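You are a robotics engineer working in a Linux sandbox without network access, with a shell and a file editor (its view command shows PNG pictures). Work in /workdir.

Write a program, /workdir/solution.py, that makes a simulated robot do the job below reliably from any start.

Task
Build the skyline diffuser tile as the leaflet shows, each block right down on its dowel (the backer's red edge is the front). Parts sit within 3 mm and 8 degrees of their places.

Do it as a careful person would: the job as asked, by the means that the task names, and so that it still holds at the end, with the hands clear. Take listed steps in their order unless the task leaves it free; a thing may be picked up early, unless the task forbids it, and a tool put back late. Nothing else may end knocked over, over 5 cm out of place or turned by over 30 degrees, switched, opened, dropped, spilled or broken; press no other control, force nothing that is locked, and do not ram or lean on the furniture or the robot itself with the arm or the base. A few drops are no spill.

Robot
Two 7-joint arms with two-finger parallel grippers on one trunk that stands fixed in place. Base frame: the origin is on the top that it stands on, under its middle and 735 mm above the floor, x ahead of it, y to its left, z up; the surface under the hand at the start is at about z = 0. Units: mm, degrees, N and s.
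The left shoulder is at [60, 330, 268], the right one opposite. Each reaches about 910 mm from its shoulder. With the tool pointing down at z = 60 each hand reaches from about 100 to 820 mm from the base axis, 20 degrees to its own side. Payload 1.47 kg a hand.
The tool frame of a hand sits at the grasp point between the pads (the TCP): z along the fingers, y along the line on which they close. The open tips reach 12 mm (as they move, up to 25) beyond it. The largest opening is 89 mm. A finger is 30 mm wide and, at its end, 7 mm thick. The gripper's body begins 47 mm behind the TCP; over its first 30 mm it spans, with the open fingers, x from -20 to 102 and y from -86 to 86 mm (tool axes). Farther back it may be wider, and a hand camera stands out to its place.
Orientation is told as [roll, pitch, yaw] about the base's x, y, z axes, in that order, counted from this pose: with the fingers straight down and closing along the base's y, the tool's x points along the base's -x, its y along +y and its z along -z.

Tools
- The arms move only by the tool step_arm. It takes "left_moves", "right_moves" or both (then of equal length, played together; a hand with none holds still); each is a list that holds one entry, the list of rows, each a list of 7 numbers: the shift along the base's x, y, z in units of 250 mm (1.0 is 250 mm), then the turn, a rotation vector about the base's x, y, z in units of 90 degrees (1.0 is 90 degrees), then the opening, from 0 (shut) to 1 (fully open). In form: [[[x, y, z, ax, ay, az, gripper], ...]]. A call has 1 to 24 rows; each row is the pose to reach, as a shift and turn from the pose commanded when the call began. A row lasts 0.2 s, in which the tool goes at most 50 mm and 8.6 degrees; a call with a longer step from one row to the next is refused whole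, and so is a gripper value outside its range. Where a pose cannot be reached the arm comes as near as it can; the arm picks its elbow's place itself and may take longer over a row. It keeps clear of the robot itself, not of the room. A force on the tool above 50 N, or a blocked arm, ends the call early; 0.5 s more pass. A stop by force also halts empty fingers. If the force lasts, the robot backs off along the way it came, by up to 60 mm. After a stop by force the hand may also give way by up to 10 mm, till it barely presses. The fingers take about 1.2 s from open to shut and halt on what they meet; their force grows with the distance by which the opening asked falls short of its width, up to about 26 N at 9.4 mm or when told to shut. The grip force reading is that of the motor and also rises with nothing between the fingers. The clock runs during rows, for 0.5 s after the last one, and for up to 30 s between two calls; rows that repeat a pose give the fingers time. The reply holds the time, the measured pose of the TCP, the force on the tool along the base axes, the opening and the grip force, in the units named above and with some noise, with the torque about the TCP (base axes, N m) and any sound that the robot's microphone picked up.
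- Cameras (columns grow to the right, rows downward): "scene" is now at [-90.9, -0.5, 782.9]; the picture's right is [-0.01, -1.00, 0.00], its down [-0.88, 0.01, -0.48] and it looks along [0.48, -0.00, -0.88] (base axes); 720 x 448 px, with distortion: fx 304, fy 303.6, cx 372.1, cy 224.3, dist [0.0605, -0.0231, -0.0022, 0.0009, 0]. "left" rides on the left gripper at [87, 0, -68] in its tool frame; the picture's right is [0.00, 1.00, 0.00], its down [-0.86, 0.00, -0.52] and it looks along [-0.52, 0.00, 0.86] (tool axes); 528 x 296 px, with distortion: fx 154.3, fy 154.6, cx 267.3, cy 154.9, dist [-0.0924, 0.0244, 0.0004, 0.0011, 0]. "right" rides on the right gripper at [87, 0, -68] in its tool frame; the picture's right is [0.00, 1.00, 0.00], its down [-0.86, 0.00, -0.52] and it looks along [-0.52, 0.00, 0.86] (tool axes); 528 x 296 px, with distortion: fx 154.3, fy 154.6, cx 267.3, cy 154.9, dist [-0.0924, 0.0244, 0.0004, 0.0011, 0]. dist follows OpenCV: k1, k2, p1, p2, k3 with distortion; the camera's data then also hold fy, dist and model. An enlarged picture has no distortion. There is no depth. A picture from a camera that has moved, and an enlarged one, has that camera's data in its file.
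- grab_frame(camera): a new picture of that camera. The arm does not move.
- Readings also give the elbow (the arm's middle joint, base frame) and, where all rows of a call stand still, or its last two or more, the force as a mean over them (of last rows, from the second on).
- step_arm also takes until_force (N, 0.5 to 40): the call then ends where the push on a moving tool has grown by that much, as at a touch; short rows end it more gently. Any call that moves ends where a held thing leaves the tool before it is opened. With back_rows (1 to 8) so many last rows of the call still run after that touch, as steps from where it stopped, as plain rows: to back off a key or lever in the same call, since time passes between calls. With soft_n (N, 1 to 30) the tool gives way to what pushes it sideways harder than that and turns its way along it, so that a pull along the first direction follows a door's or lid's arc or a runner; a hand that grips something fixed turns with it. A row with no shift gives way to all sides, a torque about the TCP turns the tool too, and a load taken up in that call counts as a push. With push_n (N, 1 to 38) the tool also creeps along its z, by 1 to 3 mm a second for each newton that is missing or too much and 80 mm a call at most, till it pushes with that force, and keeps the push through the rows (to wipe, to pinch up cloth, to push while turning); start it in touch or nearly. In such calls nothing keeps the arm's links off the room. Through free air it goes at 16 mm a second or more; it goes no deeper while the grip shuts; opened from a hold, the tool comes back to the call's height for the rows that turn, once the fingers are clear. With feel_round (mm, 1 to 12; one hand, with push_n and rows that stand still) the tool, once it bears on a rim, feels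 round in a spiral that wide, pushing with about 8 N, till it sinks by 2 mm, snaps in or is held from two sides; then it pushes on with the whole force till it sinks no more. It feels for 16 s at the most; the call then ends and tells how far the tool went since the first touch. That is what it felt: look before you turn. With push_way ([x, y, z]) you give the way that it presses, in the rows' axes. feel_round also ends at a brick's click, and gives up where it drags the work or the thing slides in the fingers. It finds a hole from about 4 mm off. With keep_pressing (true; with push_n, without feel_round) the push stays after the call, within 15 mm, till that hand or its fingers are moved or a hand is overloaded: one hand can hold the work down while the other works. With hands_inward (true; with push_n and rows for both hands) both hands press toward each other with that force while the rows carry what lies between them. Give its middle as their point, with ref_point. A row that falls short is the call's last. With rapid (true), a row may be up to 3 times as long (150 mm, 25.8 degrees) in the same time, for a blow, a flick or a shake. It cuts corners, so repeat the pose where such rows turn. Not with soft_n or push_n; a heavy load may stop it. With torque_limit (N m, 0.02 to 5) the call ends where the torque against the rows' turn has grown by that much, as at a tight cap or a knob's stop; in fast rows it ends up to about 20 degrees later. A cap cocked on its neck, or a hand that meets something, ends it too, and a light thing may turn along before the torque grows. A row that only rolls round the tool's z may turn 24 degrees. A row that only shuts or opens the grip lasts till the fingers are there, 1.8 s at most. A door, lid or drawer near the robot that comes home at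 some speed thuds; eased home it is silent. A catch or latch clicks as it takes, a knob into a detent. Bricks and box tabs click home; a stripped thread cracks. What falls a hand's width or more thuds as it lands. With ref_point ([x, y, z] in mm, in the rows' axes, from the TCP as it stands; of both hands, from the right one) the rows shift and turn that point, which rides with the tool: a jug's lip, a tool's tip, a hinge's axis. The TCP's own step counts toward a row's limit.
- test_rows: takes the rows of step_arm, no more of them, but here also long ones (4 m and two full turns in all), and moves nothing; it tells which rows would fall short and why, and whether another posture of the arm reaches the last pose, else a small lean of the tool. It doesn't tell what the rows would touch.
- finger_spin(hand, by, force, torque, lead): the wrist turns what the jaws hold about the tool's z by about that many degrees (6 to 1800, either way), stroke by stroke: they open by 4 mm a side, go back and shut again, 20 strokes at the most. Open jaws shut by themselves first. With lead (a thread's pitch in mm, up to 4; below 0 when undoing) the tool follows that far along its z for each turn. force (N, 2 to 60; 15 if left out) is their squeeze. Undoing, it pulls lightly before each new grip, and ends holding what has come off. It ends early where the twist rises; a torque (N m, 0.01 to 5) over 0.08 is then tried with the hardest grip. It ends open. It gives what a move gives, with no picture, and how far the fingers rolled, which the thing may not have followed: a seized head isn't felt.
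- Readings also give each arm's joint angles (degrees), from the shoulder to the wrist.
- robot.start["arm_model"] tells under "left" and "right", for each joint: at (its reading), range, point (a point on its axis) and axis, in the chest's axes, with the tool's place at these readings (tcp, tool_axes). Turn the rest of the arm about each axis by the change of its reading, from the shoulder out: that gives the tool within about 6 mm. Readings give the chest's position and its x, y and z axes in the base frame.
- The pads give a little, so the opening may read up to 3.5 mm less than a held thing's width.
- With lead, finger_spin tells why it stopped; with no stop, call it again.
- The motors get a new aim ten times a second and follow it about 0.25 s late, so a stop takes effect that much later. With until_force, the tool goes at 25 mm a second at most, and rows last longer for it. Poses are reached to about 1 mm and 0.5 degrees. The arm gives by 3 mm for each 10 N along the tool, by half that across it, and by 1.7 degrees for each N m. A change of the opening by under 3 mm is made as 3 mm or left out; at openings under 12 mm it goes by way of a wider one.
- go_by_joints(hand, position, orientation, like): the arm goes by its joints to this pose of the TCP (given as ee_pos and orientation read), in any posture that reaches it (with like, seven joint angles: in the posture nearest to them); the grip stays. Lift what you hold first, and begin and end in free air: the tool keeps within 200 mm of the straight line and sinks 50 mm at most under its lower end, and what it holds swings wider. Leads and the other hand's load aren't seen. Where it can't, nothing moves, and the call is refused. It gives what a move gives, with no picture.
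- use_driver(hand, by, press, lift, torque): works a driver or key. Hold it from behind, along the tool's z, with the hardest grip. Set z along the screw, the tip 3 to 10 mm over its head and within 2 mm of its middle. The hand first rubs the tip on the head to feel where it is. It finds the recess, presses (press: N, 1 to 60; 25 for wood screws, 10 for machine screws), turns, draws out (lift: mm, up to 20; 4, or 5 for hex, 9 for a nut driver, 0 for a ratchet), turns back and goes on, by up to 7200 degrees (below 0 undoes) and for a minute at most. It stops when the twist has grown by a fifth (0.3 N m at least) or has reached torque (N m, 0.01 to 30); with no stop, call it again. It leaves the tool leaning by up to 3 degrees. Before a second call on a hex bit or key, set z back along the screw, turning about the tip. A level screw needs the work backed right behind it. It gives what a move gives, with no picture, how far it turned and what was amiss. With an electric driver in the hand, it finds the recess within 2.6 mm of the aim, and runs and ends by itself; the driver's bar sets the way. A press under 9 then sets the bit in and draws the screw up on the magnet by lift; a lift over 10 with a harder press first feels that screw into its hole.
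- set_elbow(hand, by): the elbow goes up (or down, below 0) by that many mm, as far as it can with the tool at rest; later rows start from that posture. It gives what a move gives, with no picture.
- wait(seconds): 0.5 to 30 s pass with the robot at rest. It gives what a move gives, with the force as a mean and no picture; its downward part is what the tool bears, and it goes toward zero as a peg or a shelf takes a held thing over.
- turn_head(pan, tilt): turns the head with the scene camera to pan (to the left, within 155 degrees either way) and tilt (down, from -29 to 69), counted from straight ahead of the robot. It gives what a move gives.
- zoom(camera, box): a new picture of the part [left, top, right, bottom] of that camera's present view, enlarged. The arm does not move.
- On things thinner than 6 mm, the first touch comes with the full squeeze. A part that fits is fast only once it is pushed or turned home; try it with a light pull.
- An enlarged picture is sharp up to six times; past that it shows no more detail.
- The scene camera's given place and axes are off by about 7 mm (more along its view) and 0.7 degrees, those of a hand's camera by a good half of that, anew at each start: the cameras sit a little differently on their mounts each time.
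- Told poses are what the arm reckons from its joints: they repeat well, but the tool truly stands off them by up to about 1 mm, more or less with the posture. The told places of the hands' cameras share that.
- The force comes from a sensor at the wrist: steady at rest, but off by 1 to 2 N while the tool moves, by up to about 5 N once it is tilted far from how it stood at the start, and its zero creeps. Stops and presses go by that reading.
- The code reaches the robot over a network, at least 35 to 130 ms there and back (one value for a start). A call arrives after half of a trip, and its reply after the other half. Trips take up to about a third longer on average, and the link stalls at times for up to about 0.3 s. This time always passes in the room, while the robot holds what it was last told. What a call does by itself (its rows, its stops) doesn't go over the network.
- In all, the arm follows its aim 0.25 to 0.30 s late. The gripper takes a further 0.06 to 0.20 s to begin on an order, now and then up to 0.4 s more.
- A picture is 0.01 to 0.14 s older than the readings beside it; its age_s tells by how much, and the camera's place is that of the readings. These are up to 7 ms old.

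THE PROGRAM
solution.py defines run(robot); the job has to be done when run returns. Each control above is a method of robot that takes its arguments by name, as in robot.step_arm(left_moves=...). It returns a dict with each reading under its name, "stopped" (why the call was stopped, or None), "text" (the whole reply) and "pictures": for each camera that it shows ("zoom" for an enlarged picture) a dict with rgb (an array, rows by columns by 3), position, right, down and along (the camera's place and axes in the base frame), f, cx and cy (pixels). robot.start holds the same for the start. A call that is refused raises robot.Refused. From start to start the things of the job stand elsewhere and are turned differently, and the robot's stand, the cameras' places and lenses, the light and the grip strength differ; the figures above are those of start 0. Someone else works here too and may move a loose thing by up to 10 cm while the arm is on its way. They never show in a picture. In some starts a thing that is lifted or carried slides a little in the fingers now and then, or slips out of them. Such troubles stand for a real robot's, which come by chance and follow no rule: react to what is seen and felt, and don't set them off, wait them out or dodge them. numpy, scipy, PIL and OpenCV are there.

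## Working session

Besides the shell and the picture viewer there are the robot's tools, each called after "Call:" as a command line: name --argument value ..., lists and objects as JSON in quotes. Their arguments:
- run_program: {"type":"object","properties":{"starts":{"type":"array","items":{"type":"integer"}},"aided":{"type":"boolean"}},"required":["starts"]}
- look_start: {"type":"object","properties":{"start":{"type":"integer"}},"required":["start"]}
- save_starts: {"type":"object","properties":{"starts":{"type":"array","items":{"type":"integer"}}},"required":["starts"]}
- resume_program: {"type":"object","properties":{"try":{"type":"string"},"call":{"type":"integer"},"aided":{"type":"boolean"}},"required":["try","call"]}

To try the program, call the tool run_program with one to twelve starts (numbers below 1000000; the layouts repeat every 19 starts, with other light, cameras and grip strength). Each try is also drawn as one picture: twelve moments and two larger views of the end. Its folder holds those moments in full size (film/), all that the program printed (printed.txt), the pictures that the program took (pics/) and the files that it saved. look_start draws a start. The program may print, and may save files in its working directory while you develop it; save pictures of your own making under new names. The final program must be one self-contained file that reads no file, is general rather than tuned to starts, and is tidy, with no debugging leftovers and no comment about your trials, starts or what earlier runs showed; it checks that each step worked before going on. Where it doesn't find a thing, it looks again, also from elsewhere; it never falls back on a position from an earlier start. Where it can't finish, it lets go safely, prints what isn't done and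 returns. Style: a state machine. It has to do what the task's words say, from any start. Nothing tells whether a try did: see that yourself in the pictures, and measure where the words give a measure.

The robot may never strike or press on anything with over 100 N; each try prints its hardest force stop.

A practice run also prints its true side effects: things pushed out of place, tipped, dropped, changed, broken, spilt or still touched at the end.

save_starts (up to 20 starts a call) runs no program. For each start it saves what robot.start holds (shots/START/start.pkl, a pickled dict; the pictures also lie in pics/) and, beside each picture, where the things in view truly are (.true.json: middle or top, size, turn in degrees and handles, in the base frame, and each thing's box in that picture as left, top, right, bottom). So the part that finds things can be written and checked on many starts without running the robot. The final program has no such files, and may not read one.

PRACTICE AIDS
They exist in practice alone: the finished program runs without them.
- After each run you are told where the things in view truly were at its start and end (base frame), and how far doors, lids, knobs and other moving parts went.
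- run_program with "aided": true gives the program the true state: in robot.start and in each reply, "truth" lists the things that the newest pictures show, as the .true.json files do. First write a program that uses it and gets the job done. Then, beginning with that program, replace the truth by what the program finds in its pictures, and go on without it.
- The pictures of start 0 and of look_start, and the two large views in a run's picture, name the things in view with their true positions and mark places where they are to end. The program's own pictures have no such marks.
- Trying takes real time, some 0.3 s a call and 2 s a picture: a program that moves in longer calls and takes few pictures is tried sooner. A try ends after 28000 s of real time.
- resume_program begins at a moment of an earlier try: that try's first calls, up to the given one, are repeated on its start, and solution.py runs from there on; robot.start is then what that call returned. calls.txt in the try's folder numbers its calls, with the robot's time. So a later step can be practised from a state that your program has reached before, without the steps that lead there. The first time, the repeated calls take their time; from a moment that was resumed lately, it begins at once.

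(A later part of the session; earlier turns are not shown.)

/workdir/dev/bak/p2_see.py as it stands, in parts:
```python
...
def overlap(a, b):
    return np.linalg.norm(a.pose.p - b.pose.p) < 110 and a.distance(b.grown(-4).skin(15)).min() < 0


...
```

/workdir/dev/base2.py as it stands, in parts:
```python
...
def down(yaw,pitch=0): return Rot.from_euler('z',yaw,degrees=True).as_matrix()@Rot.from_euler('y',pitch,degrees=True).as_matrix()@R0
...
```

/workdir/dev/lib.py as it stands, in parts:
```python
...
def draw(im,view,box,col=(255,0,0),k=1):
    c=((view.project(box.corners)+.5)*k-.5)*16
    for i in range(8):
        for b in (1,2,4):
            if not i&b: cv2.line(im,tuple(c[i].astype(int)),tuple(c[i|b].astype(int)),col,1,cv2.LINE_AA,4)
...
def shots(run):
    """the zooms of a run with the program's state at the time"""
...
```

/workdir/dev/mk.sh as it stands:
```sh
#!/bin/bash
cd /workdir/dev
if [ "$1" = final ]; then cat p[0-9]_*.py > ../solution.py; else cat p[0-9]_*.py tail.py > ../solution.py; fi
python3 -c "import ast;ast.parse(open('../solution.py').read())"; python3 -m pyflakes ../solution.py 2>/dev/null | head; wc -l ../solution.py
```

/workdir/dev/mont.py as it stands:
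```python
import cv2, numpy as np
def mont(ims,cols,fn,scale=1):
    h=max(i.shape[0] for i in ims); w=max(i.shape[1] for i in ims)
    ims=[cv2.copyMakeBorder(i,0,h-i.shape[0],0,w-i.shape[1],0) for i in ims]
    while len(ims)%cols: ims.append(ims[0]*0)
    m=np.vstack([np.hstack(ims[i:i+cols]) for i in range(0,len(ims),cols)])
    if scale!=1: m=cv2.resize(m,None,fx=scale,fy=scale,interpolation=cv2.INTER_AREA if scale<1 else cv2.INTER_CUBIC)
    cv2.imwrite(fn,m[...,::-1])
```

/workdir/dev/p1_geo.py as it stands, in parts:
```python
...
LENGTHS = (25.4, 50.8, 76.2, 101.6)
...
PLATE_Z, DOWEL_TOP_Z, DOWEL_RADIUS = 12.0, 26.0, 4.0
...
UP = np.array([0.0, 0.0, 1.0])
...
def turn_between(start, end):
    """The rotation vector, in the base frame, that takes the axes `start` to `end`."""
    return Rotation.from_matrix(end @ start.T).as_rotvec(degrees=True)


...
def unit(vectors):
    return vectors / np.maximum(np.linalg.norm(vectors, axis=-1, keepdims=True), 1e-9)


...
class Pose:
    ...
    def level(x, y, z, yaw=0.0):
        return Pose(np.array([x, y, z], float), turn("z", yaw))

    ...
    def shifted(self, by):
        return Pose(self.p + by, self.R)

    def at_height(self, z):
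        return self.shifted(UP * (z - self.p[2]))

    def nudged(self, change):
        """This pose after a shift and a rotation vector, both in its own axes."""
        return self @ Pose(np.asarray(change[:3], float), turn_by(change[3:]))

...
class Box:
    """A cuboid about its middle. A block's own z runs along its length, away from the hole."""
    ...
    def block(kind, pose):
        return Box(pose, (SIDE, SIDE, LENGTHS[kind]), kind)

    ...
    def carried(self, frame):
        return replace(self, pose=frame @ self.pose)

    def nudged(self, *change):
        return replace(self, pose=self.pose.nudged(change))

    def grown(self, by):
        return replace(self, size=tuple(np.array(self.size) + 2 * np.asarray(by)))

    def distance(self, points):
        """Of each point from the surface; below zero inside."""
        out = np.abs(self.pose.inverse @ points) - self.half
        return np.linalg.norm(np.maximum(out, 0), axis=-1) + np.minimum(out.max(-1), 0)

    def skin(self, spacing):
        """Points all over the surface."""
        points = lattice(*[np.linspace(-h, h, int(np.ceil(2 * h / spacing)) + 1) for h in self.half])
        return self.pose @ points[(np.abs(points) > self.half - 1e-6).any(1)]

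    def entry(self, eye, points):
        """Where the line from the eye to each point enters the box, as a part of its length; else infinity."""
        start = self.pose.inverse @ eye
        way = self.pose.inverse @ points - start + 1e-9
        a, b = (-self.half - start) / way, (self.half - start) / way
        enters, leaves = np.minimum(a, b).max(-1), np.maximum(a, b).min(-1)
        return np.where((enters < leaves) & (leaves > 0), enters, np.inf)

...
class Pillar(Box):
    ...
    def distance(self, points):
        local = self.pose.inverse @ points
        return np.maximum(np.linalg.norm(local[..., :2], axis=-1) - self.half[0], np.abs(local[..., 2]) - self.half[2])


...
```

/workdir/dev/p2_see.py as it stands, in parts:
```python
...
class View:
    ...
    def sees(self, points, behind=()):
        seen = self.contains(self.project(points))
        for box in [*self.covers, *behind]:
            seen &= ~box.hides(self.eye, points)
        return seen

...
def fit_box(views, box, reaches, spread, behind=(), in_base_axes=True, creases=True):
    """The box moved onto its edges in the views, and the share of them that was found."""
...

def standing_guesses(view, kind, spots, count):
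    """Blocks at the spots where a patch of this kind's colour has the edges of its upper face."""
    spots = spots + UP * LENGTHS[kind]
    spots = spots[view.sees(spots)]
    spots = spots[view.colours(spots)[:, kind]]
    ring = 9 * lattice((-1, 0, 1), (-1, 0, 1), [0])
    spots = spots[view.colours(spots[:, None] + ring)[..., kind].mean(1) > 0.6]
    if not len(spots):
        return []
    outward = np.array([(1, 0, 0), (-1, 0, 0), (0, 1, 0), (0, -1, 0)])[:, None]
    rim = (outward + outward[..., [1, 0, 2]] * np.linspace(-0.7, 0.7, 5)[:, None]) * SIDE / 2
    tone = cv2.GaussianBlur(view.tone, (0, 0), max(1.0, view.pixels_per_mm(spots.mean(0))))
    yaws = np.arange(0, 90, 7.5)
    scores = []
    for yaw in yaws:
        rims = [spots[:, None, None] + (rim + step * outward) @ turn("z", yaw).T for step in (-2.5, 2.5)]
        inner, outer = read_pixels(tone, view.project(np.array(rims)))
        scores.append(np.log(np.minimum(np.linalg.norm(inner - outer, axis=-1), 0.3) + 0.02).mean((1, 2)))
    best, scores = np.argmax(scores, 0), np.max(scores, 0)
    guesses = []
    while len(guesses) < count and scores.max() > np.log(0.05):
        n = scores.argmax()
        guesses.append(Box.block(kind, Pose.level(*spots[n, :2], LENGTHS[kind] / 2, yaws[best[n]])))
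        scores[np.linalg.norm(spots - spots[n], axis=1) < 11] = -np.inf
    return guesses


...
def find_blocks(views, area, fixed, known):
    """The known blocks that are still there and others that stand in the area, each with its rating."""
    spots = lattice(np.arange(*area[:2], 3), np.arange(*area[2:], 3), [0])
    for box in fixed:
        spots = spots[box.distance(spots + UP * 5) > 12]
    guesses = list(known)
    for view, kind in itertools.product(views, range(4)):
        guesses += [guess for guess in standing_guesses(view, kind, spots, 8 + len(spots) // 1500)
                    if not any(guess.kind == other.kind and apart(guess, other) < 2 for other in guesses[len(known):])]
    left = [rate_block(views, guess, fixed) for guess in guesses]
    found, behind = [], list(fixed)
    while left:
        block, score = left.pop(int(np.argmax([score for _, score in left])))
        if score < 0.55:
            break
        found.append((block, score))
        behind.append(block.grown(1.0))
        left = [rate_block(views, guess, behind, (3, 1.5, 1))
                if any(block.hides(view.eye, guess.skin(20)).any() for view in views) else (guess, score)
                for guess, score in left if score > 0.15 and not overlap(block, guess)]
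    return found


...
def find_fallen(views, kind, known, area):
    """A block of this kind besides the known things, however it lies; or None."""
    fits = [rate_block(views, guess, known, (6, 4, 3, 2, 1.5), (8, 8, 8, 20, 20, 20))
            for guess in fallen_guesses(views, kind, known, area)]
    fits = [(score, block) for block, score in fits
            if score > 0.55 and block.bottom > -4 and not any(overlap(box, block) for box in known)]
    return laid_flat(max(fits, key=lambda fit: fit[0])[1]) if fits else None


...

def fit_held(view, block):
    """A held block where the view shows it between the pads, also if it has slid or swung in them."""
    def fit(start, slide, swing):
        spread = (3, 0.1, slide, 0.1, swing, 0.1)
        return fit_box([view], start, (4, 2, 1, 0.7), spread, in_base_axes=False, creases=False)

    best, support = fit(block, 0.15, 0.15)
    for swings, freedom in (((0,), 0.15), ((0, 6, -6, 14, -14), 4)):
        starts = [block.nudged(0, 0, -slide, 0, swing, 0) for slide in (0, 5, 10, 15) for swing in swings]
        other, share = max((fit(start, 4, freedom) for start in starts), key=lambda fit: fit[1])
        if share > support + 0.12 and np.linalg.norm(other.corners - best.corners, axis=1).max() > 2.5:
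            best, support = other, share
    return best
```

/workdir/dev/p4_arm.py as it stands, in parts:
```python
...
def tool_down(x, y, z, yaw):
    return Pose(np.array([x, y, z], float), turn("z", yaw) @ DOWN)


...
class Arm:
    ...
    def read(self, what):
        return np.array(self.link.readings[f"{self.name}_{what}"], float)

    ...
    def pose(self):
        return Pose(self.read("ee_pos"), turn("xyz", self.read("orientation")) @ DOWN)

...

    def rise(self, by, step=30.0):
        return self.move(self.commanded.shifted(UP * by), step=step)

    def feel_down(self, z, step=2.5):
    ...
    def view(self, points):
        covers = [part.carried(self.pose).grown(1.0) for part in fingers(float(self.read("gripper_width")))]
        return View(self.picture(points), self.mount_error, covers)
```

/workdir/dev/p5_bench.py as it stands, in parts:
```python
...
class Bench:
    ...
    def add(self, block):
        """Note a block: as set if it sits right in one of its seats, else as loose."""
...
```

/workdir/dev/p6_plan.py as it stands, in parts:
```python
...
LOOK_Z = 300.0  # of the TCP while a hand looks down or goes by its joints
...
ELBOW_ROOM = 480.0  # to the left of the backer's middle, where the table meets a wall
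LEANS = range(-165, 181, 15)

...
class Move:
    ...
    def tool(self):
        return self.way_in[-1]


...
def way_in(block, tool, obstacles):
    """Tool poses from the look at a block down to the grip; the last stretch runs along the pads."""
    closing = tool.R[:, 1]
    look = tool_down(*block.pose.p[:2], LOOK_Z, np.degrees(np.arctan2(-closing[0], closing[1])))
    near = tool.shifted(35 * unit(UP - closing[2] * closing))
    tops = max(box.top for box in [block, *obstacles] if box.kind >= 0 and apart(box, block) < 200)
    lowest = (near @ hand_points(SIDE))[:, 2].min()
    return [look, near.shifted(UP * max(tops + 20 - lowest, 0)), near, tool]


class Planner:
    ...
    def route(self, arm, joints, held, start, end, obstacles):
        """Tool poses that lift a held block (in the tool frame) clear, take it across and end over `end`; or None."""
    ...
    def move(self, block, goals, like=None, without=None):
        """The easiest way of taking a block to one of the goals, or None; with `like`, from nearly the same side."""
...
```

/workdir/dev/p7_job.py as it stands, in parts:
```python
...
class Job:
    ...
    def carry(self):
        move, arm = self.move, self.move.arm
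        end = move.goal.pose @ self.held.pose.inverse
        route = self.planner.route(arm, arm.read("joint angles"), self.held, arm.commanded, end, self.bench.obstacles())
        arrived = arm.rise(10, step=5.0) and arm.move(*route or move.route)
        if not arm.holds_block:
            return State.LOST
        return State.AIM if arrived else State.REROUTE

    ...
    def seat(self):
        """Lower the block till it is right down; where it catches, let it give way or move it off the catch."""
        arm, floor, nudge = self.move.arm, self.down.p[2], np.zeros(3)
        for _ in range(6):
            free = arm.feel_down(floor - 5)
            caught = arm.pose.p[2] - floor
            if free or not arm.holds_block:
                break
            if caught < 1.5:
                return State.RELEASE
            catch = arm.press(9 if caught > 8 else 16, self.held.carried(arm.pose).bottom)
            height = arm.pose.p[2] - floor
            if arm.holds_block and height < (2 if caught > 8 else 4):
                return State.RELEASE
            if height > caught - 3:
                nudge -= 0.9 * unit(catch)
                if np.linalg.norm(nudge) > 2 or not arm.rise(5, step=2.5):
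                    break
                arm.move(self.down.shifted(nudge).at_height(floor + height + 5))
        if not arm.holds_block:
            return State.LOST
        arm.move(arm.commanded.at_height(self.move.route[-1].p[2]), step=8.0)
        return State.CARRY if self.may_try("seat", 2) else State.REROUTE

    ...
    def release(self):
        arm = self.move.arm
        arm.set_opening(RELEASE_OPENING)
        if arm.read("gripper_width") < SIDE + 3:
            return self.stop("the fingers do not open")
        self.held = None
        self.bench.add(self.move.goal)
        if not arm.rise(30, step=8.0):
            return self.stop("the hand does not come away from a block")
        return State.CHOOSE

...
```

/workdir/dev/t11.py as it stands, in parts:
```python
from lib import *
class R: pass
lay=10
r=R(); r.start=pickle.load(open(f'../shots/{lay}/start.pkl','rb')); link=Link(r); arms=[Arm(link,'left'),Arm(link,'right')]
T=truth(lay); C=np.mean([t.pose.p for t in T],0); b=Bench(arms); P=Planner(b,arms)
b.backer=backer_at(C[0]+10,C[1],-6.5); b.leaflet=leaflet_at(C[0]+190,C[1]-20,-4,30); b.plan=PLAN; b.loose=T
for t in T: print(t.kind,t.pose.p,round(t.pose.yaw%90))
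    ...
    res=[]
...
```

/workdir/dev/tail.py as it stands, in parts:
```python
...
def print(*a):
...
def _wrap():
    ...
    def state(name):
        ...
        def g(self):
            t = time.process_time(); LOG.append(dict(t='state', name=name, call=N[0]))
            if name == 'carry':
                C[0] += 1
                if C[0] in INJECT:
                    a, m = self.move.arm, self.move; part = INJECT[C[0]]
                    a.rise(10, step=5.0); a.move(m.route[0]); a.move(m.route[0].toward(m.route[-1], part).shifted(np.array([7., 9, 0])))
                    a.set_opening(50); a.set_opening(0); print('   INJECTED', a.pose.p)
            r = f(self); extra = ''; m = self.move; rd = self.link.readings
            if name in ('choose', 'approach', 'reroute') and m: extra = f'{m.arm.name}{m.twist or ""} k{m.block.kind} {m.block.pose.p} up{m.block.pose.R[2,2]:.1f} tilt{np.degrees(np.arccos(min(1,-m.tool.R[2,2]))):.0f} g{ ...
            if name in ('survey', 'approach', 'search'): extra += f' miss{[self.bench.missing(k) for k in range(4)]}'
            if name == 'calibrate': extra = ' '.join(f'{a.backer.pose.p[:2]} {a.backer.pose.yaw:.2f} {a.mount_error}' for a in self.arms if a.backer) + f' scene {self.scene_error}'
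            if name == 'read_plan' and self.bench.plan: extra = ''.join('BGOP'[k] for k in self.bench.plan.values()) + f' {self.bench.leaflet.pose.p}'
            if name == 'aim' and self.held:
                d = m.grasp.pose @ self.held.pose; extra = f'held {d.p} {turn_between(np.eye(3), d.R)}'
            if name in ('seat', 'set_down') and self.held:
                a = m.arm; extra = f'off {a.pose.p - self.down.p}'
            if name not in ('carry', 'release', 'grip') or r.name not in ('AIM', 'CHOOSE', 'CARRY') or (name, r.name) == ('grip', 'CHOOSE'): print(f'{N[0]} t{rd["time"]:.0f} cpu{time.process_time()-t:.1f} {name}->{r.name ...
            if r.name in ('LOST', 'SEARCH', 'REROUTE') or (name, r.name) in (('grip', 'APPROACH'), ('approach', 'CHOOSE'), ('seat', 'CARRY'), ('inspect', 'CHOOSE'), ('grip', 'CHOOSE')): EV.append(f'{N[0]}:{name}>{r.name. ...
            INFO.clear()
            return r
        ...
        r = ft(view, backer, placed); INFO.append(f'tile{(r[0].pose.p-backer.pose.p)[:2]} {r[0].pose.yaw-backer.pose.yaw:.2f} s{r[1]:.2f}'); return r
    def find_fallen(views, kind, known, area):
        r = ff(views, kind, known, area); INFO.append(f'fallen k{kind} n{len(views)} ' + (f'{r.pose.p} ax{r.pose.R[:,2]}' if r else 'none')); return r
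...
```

```bash
cd /workdir/dev; cat > v4.py <<'EOF'
from lib import *
import sys
ims=[]
for run in sys.argv[1:]:
    for s in shots(run):
        if s.state!='aim': continue
        v=s.view(); b0=s.held.carried(s.tool); b=fit_held(v,b0)
        T=s.truth; T=T['things'] if isinstance(T,dict) else T
        t=min(T,key=lambda t:np.linalg.norm(np.array(t['centre'])-b.pose.p))
        tilt=np.degrees(np.arccos(min(1,b.pose.R[2,2])))
        print(run,s.call,b.kind,'prior err',b0.pose.p-t['centre'],'fit err',b.pose.p-t['centre'],'tilt',round(tilt,1),t.get('tilt'))
        if tilt>1.5:
            k=2; im=cv2.resize(s.pic['rgb'],None,fx=k,fy=k); draw(im,v,b0,(0,255,0),k); draw(im,v,b,(255,0,0),k); ims.append(im)
if ims: cv2.imwrite('/tmp/a.png',ims[0][...,::-1])
EOF
python3 v4.py 014_start38 014_start47 014_start67
```

```text
014_start38 91 0 prior err [-0.34  1.04  0.5 ] fit err [-0.24  0.19  0.56] tilt 0.2 0
014_start38 108 0 prior err [ 0.4   0.14 -0.2 ] fit err [ 0.04  0.09 -0.06] tilt 0.1 0
014_start38 124 0 prior err [-0.   -0.51  0.5 ] fit err [ 0.06 -0.34  0.56] tilt 0.2 0
014_start38 139 2 prior err [-0.56  0.36  0.  ] fit err [0.15 0.44 0.12] tilt 0.2 0
014_start38 157 0 prior err [-0.04 -0.12 -0.4 ] fit err [-0.39 -0.23 -0.27] tilt 0.1 0
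014_start38 173 1 prior err [ 0.12  1.24 -0.3 ] fit err [ 0.24  0.82 -0.14] tilt 0.1 0
014_start38 190 1 prior err [-0.52 -0.47 -0.5 ] fit err [-0.64 -0.24 -0.35] tilt 0.2 0
014_start38 206 1 prior err [ 0.09 -0.55 -0.4 ] fit err [-0.01 -0.41 -0.26] tilt 0.2 0
014_start38 223 1 prior err [ 0.07  0.09 -0.2 ] fit err [-1.79  0.09  1.41] tilt 2.4 0
014_start47 88 0 prior err [ 0.45  0.43 -0.3 ] fit err [ 0.29  0.42 -0.2 ] tilt 0.0 0
014_start47 110 0 prior err [-0.08  0.05 -0.39] fit err [ 0.12  0.09 -0.38] tilt 0.2 0
014_start47 129 0 prior err [ 0.02 -0.98  0.2 ] fit err [ 0.12 -0.71  0.22] tilt 0.0 0
014_start47 168 0 prior err [0.53 0.11 0.93] fit err [ 0.3  -0.21  0.79] tilt 0.2 1
014_start47 194 0 prior err [-0.08  0.81 -0.3 ] fit err [ 0.07  1.64 -0.14] tilt 0.3 0
014_start67 43 0 prior err [ 0.63 -0.26 -0.4 ] fit err [ 0.51 -0.11 -0.29] tilt 0.1 0
014_start67 59 0 prior err [ 0.22 -0.01  0.72] fit err [0.21 0.45 0.86] tilt 0.2 0
014_start67 102 0 prior err [ 0.57  0.37 -0.25] fit err [ 0.83  0.06 -0.18] tilt 0.1 0
014_start67 118 0 prior err [ 0.53 -0.13  1.61] fit err [0.55 0.94 1.55] tilt 0.3 3
```

View /tmp/a.png

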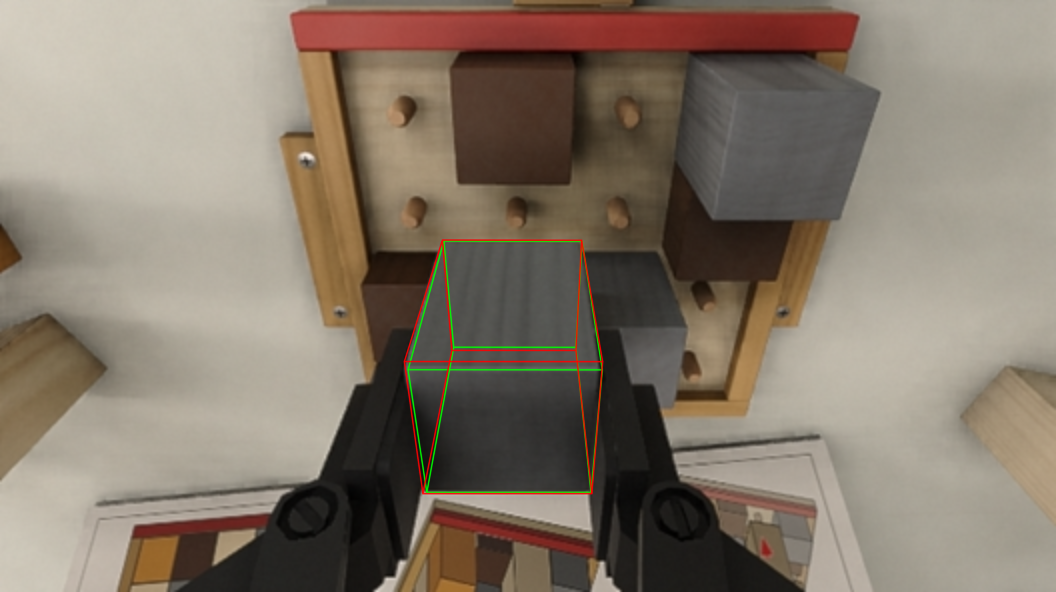

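```bash
cd /workdir/dev; ls ../runs; cat > v5.py <<'EOF'
from lib import *
import sys
def fit_held2(view, block):
    def fit(start, slide, swing, creases=True):
        spread = (3, 0.1, slide, 0.1, swing, 0.1)
        return fit_box([view], start, (4, 2, 1, 0.7), spread, in_base_axes=False, creases=creases)
    out=[fit(block,.15,.15,False),fit(block,.15,.15)]
    for swings, freedom in (((0,), 0.15), ((0, 6, -6, 14, -14), 4)):
        starts = [block.nudged(0, 0, -slide, 0, swing, 0) for slide in (0, 5, 10, 15) for swing in swings]
        out.append(max((fit(start, 4, freedom) for start in starts), key=lambda fit: fit[1]))
    return out
rows=[]
for run in sys.argv[1:]:
    for s in shots(run):
        if s.state!='aim' or not s.truth: continue
        v=s.view(); b0=s.held.carried(s.tool); F=fit_held2(v,b0)
        T=s.truth; T=T['things'] if isinstance(T,dict) else T
        t=min(T,key=lambda t:np.linalg.norm(np.array(t['centre'])-b0.pose.p))
        e=lambda b:s.tool.R.T@(b.pose.p-t['centre'])
        rows.append([*e(b0),*np.concatenate([[*e(b),sc,np.linalg.norm(turn_between(b0.pose.R,b.pose.R))] for b,sc in F])])
        if np.abs(e(b0)).max()>1.8 or max(F[2][1],F[3][1])>F[1][1]+.08 or t['tilt']>1: print(run[:3],run[9:],s.call,'k',b0.kind,'tilt',t['tilt'],'prior',e(b0).round(1),*[f'| {e(b).round(1)} s{sc:.2f} r{np.linalg.norm(turn_between(b0.pose.R,b.pose.R)):.1f}' for b,sc in F])
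R=np.array(rows); ok=np.abs(R[:,:3]).max(1)<1.8
print(len(R),ok.sum()); print('mean',R[ok].mean(0)); print('std',R[ok].std(0))
EOF
python3 v5.py $(cd ../runs; ls -d 01[0-4]_* | while read r; do [ -f $r/log.pkl ] && echo $r; done)
```

```text
002_start0
002_start4
003_start0
004_start0
005_start25
005_start28
005_start29
007_start29
008_start7
009_start7
010_start7
011_start7
012_start7
013_start38
013_start40
013_start47
013_start50
013_start51
013_start67
014_start38
014_start47
014_start67
011 7 49 k 0 tilt 0 prior [-0.5 -0.4  0.6] | [-1.3 -0.3  0.5] s0.75 r0.1 | [-1.5 -0.3  0.5] s0.80 r0.1 | [-0.6 -0.2 -0.3] s0.94 r0.1 | [-0.3 -0.2 -0.6] s0.94 r0.6
011 7 113 k 1 tilt 0 prior [-1.1  0.   0.6] | [-0.6  0.2  0.5] s0.71 r0.1 | [-1.4  0.1  0.5] s0.63 r0.0 | [ 0.2  0.3 -0.7] s0.89 r0.2 | [ 0.8  0.3 -1. ] s1.00 r1.1
012 7 55 k 0 tilt 0 prior [0.  0.6 0.5] | [-0.2  0.4  0.5] s0.86 r0.0 | [-0.5  0.4  0.5] s0.80 r0.1 | [-0.   0.4  0. ] s0.94 r0.1 | [ 0.3  0.4 -0.2] s0.94 r0.8
012 7 105 k 1 tilt 0 prior [-1.4 -0.1  0.7] | [-1.  -0.1  0.5] s1.00 r0.0 | [-1.9 -0.1  0.5] s0.87 r0.2 | [-0.4 -0.1 -0.7] s1.00 r0.2 | [-0.5 -0.1 -0.5] s1.00 r0.8
012 7 224 k 2 tilt 0 prior [-0.6 -0.1 -0.2] | [ 0.4 -0.  -0.6] s0.68 r0.0 | [-0.  -0.1 -0.6] s0.82 r0.2 | [ 0.9  0.  -2. ] s1.00 r0.1 | [ 0.9  0.  -2. ] s1.00 r0.1
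012 7 276 k 3 tilt 1 prior [-0.7 -0.3  0.8] | [-0.5 -0.2  0.6] s0.71 r0.1 | [-0.7 -0.2  0.6] s0.80 r0.2 | [ 0.2 -0.3 -0.7] s0.94 r0.1 | [ 0.3 -0.3 -0.8] s0.91 r0.2
013 38 39 k 0 tilt 0 prior [ 0.   0.4 -0.3] | [-0.2  0.3 -0.4] s0.86 r0.0 | [-0.4  0.3 -0.4] s0.79 r0.1 | [ 0.4  0.2 -1.2] s0.97 r0.1 | [ 0.9  0.2 -1.6] s0.97 r1.0
013 38 73 k 0 tilt 0 prior [-0.8  0.   0.4] | [-0.5 -0.1  0.3] s0.54 r0.0 | [-0.7 -0.1  0.3] s0.66 r0.1 | [-0.  -0.1 -0.4] s0.71 r0.1 | [ 0.5 -0.1 -0.9] s0.86 r0.8
013 38 92 k 1 tilt 0 prior [-1.5 -0.7 17. ] | [ 0.3 -0.7 17. ] s0.50 r0.0 | [ 0.3 -0.7 17. ] s0.40 r0.0 | [ 0.2 -0.7 31. ] s0.51 r0.0 | [-4.2 -0.7 32. ] s0.54 r17.8
013 38 128 k 1 tilt 4 prior [ 0.4 -0.8 36.1] | [ 1.2 -0.8 36.1] s0.33 r0.0 | [ 1.3 -0.8 36.1] s0.27 r0.0 | [ 1.7 -0.8 48.1] s0.38 r0.0 | [ 0.4 -0.8 37.4] s0.49 r14.3
013 38 165 k 1 tilt 4 prior [ 1.1 -0.8 40.6] | [-1.7 -0.8 40.6] s0.21 r0.0 | [-1.8 -0.8 40.6] s0.17 r0.0 | [ 0.4 -0.8 50.1] s0.29 r0.0 | [ 0.7 -0.8 41.2] s0.38 r9.9
013 38 202 k 1 tilt 5 prior [-1.  -0.4 40.1] | [ 1.6 -0.4 40.1] s0.21 r0.0 | [ 0.7 -0.4 40.1] s0.11 r0.0 | [ 1.3 -0.4 49.5] s0.34 r0.0 | [-1.6 -0.4 41.6] s0.32 r13.4
013 40 55 k 0 tilt 0 prior [-2.1 -0.5 -0.1] | [-1.5 -0.7 -0.2] s0.93 r0.0 | [-1.9 -0.6 -0.2] s0.83 r0.0 | [-0.8 -0.8 -1.3] s1.00 r0.1 | [-0.5 -0.8 -1.5] s1.00 r0.7
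013 40 72 k 0 tilt 0 prior [-1.  -0.1 -0.1] | [-1.3  0.  -0.2] s0.93 r0.0 | [-1.6  0.  -0.2] s0.89 r0.1 | [-0.9  0.1 -0.8] s1.00 r0.1 | [-0.6  0.1 -1.1] s1.00 r0.8
013 40 174 k 1 tilt 1 prior [-0.8 -0.4 -4.4] | [ 2.6 -0.4 -4.4] s0.64 r0.0 | [ 2.7 -0.4 -4.3] s0.68 r0.1 | [ 0.7 -0.3 -0.7] s1.00 r0.1 | [ 0.3 -0.3 -0.5] s1.00 r1.5
013 40 208 k 1 tilt 1 prior [ 2.6 -0.3 -4. ] | [ 2.5 -0.3 -4. ] s0.61 r0.0 | [ 2.6 -0.4 -3.9] s0.68 r0.1 | [ 0.7 -0.1 -0.5] s1.00 r0.2 | [ 0.2 -0.1 -0.3] s1.00 r1.2
013 40 245 k 1 tilt 1 prior [ 2. -0. -4.] | [ 1.8 -0.  -3.9] s0.61 r0.0 | [ 1.9 -0.  -3.8] s0.69 r0.1 | [ 0.2  0.1 -0.9] s0.86 r0.1 | [-0.1  0.1 -0.8] s1.00 r1.1
013 40 282 k 1 tilt 0 prior [ 2.3  0.3 -3.8] | [ 2.1  0.3 -3.7] s0.79 r0.0 | [ 2.3  0.3 -3.7] s0.86 r0.1 | [ 0.7  0.3 -1. ] s1.00 r0.2 | [ 0.5  0.3 -0.8] s1.00 r0.9
013 40 337 k 2 tilt 0 prior [-1.2  0.2 -0. ] | [-0.5  0.3 -0.2] s1.00 r0.1 | [-1.1  0.3 -0.2] s0.91 r0.3 | [-0.2  0.3 -1. ] s1.00 r0.3 | [-0.3  0.3 -0.7] s1.00 r0.6
013 51 39 k 0 tilt 0 prior [-2.4  0.4  0.3] | [-1.4  0.4  0.2] s1.00 r0.0 | [-1.5  0.4  0.2] s1.00 r0.1 | [-1.1  0.4 -0.4] s1.00 r0.1 | [-1.   0.4 -0.5] s1.00 r0.8
013 51 120 k 1 tilt 0 prior [-0.1  0.1  0.3] | [-0.4 -0.1  0.2] s0.75 r0.1 | [-0.8  0.   0.2] s0.81 r0.1 | [ 0.6 -0.1 -1.3] s0.94 r0.1 | [ 0.6 -0.1 -1.3] s0.97 r0.2
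013 51 171 k 1 tilt 0 prior [-1.5  0.4  1.4] | [-2.2  0.3  1.8] s0.62 r0.1 | [-2.2  0.3  1.8] s0.62 r0.1 | [-1.6  0.3  0.6] s0.79 r0.0 | [-1.3  0.3 -2.2] s0.83 r7.1
013 51 226 k 2 tilt 0 prior [-1.9 -0.2  0. ] | [-1.4 -0.1 -0.2] s1.00 r0.1 | [-1.8 -0.2 -0.3] s0.97 r0.3 | [-1.  -0.1 -1.1] s1.00 r0.2 | [-1.1 -0.1 -0.9] s1.00 r0.4
013 51 244 k 2 tilt 0 prior [-1.8  0.4 -0. ] | [-0.8  0.3 -0.2] s1.00 r0.1 | [-1.   0.3 -0.1] s0.97 r0.3 | [-0.7  0.3 -0.5] s1.00 r0.3 | [-0.8  0.3 -0.3] s1.00 r0.6
013 67 127 k 0 tilt 3 prior [0.6 0.2 0.5] | [-0.2  0.2  0.5] s0.64 r0.0 | [0.1 0.2 0.5] s0.66 r0.0 | [ 1.   0.1 -1.3] s0.74 r0.0 | [ 0.8  0.1 -0.9] s0.86 r2.6
014 38 91 k 0 tilt 0 prior [-1.   0.5 -0.5] | [-0.2  0.3 -0.6] s0.82 r0.0 | [-0.3  0.3 -0.5] s0.80 r0.1 | [ 0.2  0.3 -1.1] s0.94 r0.1 | [ 0.6  0.3 -1.5] s0.94 r0.7
014 38 173 k 1 tilt 0 prior [-1.2  0.   0.3] | [-0.8 -0.1  0.1] s1.00 r0.0 | [-1.2 -0.1  0.2] s0.91 r0.2 | [-0.4 -0.2 -0.5] s1.00 r0.2 | [-0.5 -0.2 -0.4] s1.00 r0.7
014 38 190 k 1 tilt 0 prior [-0.5 -0.5  0.5] | [-0.3 -0.6  0.3] s0.79 r0.0 | [-0.1 -0.6  0.4] s0.86 r0.1 | [ 0.7 -0.7 -0.7] s0.94 r0.1 | [ 0.8 -0.7 -0.9] s1.00 r0.9
014 38 206 k 1 tilt 0 prior [-0.5  0.1  0.4] | [-0.4  0.   0.3] s0.79 r0.0 | [-0.4  0.   0.3] s0.83 r0.0 | [ 0.5 -0.  -1.1] s0.91 r0.1 | [ 0.6 -0.  -1.2] s0.97 r0.6
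014 38 223 k 1 tilt 0 prior [-0.1  0.1  0.2] | [ 0.1 -0.1  0.1] s0.75 r0.1 | [-0.1 -0.1  0.1] s0.83 r0.1 | [ 0.6 -0.1 -0.7] s0.80 r0.1 | [ 1.4 -0.1 -1.1] s0.97 r1.3
014 47 168 k 0 tilt 1 prior [-0.4 -0.4 -0.9] | [ 0.  -0.4 -0.8] s1.00 r0.0 | [-0.1 -0.4 -0.8] s0.83 r0.1 | [-0.5 -0.4 -0.2] s0.80 r0.1 | [-0.2 -0.4 -0.6] s1.00 r1.9
014 67 102 k 0 tilt 0 prior [-0.2 -0.7  0.2] | [ 0.1 -0.7  0.4] s0.85 r0.0 | [ 0.1 -0.7  0.4] s0.85 r0.0 | [ 1.  -0.7 -0.5] s0.70 r0.0 | [ 3.6 -0.7 -0.3] s0.95 r13.6
014 67 118 k 0 tilt 3 prior [-0.5  0.5 -1.5] | [ 0.6  0.4 -1.7] s0.75 r0.0 | [ 0.5  0.4 -1.8] s0.60 r0.0 | [-0.4  0.5  0.4] s0.80 r0.1 | [ 0.4  0.4 -0.9] s0.97 r3.4
82 70
mean [-0.59  0.06  0.08 -0.35  0.06 -0.05  0.9   0.06 -0.46  0.06 -0.04  0.91  0.11  0.11  0.05 -0.69  0.94  0.1   0.24  0.05 -0.79  0.97  0.9 ]
std [0.57 0.36 0.46 0.63 0.36 0.49 0.12 0.04 0.67 0.36 0.5  0.1  0.08 0.67 0.36 0.47 0.08 0.06 0.77 0.36 0.45 0.05 1.8 ]
```

```bash
cd /workdir/dev; python3 - <<'EOF'
import re
def sub(f,a,b,n=1):
    s=open(f).read(); assert s.count(a)>=1,(f,a); open(f,'w').write(s.replace(a,b)) 
s=open('p2_see.py').read(); i=s.index('def fit_held')
s=s[:i]+'''def fit_held(view, block):
    """A held block where the view shows it between the pads, also if it has slid or swung in them."""
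    def fit(slides, swings, freedom, creases=True):
        spread = (3, 0.1, freedom[0], 0.1, freedom[1], 0.1)
        return max((fit_box([view], block.nudged(0, 0, -slide, 0, swing, 0), (4, 2, 1, 0.7), spread, (), False, creases)
                    for slide in slides for swing in swings), key=lambda fit: fit[1])

    firm, firm_support = fit([0], [0], (0.15, 0.15), creases=False)
    slid, slid_support = fit((0, 5, 10, 15), [0], (4, 0.15))
    swung, support = fit((0, 5, 10, 15), (0, 6, -6, 14, -14), (4, 4))
    swing = np.linalg.norm(turn_between(block.pose.R, swung.pose.R))
    if swing > 2 and support > max(firm_support, slid_support, 0.6) + 0.13:
        return swung
    if np.linalg.norm(slid.pose.p - firm.pose.p) > 2.4 and slid_support > max(firm_support, 0.6) + 0.04:
        return slid
    return firm
'''
open('p2_see.py','w').write(s)
sub('p2_see.py','''def standing_guesses(view, kind, spots, count):
    """Blocks at the spots where a patch of this kind's colour has the edges of its upper face."""
    spots = spots + UP * LENGTHS[kind]
    spots = spots[view.sees(spots)]
''','''def standing_guesses(view, kind, spots, fixed):
    """Blocks at the spots where a patch of this kind's colour has the edges of its upper face."""
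    count = 8 + len(spots) // 2000
    spots = spots + UP * LENGTHS[kind]
    spots = spots[view.sees(spots, fixed)]
''')
sub('p2_see.py','''    guesses = []
    while len(guesses) < count and scores.max() > np.log(0.05):
        n = scores.argmax()
        guesses.append(Box.block(kind, Pose.level(*spots[n, :2], LENGTHS[kind] / 2, yaws[best[n]])))
        scores[np.linalg.norm(spots - spots[n], axis=1) < 11] = -np.inf
    return guesses
''','''    against_table = np.all([np.isinf(box.entry(view.eye, spots)) for box in fixed], axis=0)
    guesses = []
    for group in (against_table, ~against_table):
        for _ in range(count):
            n = np.where(group, scores, -np.inf).argmax()
            if group[n] and scores[n] > np.log(0.05):
                guesses.append(Box.block(kind, Pose.level(*spots[n, :2], LENGTHS[kind] / 2, yaws[best[n]])))
                scores[np.linalg.norm(spots - spots[n], axis=1) < 11] = -np.inf
    return guesses
''')
sub('p2_see.py','standing_guesses(view, kind, spots, 8 + len(spots) // 1500)','standing_guesses(view, kind, spots, fixed)')
sub('p2_see.py','''    fits = [(score, block) for block, score in fits
            if score > 0.55 and block.bottom > -4 and not any(overlap(box, block) for box in known)]
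''','''    fits = [(score, block) for block, score in fits
            if score > 0.55 and rests(block, known) and not any(overlap(box, block) for box in known)]
''')
sub('p2_see.py','''def find_fallen(''','''def rests(block, known):
    """Whether the block lies on the table, on the backer's dowels or on other blocks."""
    under = [box.grown((0, 0, DOWEL_TOP_Z - PLATE_Z)) if box.top == PLATE_Z else box for box in known if box.kind >= 0]
    points = block.skin(8)
    points = points[points[:, 2] < block.pose.p[2]]
    return block.bottom > -4 and (block.bottom < 10 or any(box.distance(points).min() < 4 for box in under))


def find_fallen(''')
# look pose kept off the arms' feet
sub('p6_plan.py','''    look = tool_down(*block.pose.p[:2], LOOK_Z, np.degrees(np.arctan2(-closing[0], closing[1])))
''','''    look = tool_down(*block.pose.p[:2], LOOK_Z, np.degrees(np.arctan2(-closing[0], closing[1])))
    for foot in (box for box in obstacles if isinstance(box, Pillar) and box.top > LOOK_Z):
        away = (look.p - foot.pose.p) * [1, 1, 0]
        look = look.shifted(unit(away) * max(FOOT_ROOM - np.linalg.norm(away), 0))
''')
sub('p6_plan.py','LEANS = range','FOOT_ROOM = 195.0  # from the axis of an arm\'s foot to a hand that looks down\nLEANS = range')
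sub('p7_job.py','''        self.bench.add(self.move.goal)
        if not arm.rise(30, step=8.0):
''','''        self.bench.add(self.move.goal)
        if not arm.back_off(35):
''')
sub('p7_job.py','''                if np.linalg.norm(nudge) > 2 or not arm.rise(5, step=2.5):
                    break
                arm.move(self.down.shifted(nudge).at_height(floor + height + 5))
''','''                if np.linalg.norm(nudge) > 2 or not arm.back_off(13):
                    break
                arm.move(self.down.shifted(nudge).at_height(arm.pose.p[2]))
''')
sub('p7_job.py','''        arm.move(arm.commanded.at_height(self.move.route[-1].p[2]), step=8.0)
''','''        arm.back_off(max(self.move.route[-1].p[2] - arm.pose.p[2], 13))
''')
sub('p7_job.py','arm.rise(30, step=8.0)','arm.back_off(35)')
sub('p4_arm.py','''    def rise(self, by, step=30.0):
        return self.move(self.commanded.shifted(UP * by), step=step)
''','''    def back_off(self, by):
        """Go slowly up; tells whether the hand rose. A push before it leaves the motors' aim some mm too low."""
        height = self.pose.p[2]
        self.move(self.commanded.shifted(UP * by), step=7.0)
        self.commanded = self.pose
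        return self.pose.p[2] > height + by - 11
''')
sub('p7_job.py','arrived = arm.rise(10, step=5.0) and','arrived = arm.move(arm.commanded.shifted(UP * 10), step=5.0) and')
sub('tail.py','a.rise(10, step=5.0); ','')
EOF
python3 t11.py | tail -8; (python3 t6.py 9 10 6 12 &  python3 t6.py 0 2 13 17; wait)
```

```text
[  60.  -330.1  268. ]
1.6 6.0 [ 0.07 -0.25 -0.97] 106 7.5 [('r', 0, True, False), ('r', -150, True, True)]
1.6 4.5 [-0.25 -0.07 -0.97] 16 7.5 [('l', 0, True, True), ('r', 0, True, False), ('r', 150, True, True), ('r', -150, True, True)]
4.0 5.5 [ 0.14 -0.48 -0.87] 106 10.0 [('r', 0, True, False), ('r', -150, True, True)]
4.0 7.4 [-0.48 -0.14 -0.87] 16 5.9 [('l', 0, True, True), ('r', 0, True, False), ('r', 150, True, True), ('r', -150, True, True)]
7.1 12.8 [-0.68 -0.19 -0.71] -164 4.0 [('l', 0, True, True), ('r', 0, True, False), ('r', 150, True, True), ('r', -150, True, True)]
7.1 9.9 [-0.68 -0.19 -0.71] 16 6.6 [('l', 0, True, True), ('r', 0, True, True), ('r', 150, True, True), ('r', -150, True, False)]
11.0 12.6 [-0.83 -0.24 -0.5 ] -164 8.2 [('l', 0, True, True), ('r', 0, True, False), ('r', 150, True, True), ('r', -150, True, True)]
0 23 ['lk2[357. 267.] c0.6 tilt0 ASIDE[395. 363.]'] [53, 53, 53, 20, 66, 65, 65, 65, 91, 78, 79, 118, 105, 104, 130, 104, 104]
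2 25 ['lk1[427. 170.] c16.7 tilt30'] 
9 62 ['lk0[293. 167.] c24.7 tilt45 ASIDE[270. 174.]', 'rk1[  22. -185.] c12.6 tilt30', 'rk2[ 245. -342.] c12.5 tilt15'] 
13 17 [] 
10 17 ['lk0[378.  98.] c15.1 tilt30', 'rk0[ 386. -273.] c25.0 tilt45 ASIDE[ 370. -256.]', 'lk1[ 115. -241.] c12.5 tilt15'] 
6 19 [] 
17 35 [] 
12 27 [] 
```

```bash
cd /workdir/dev; ./mk.sh
```

```text
1812 ../solution.py
```

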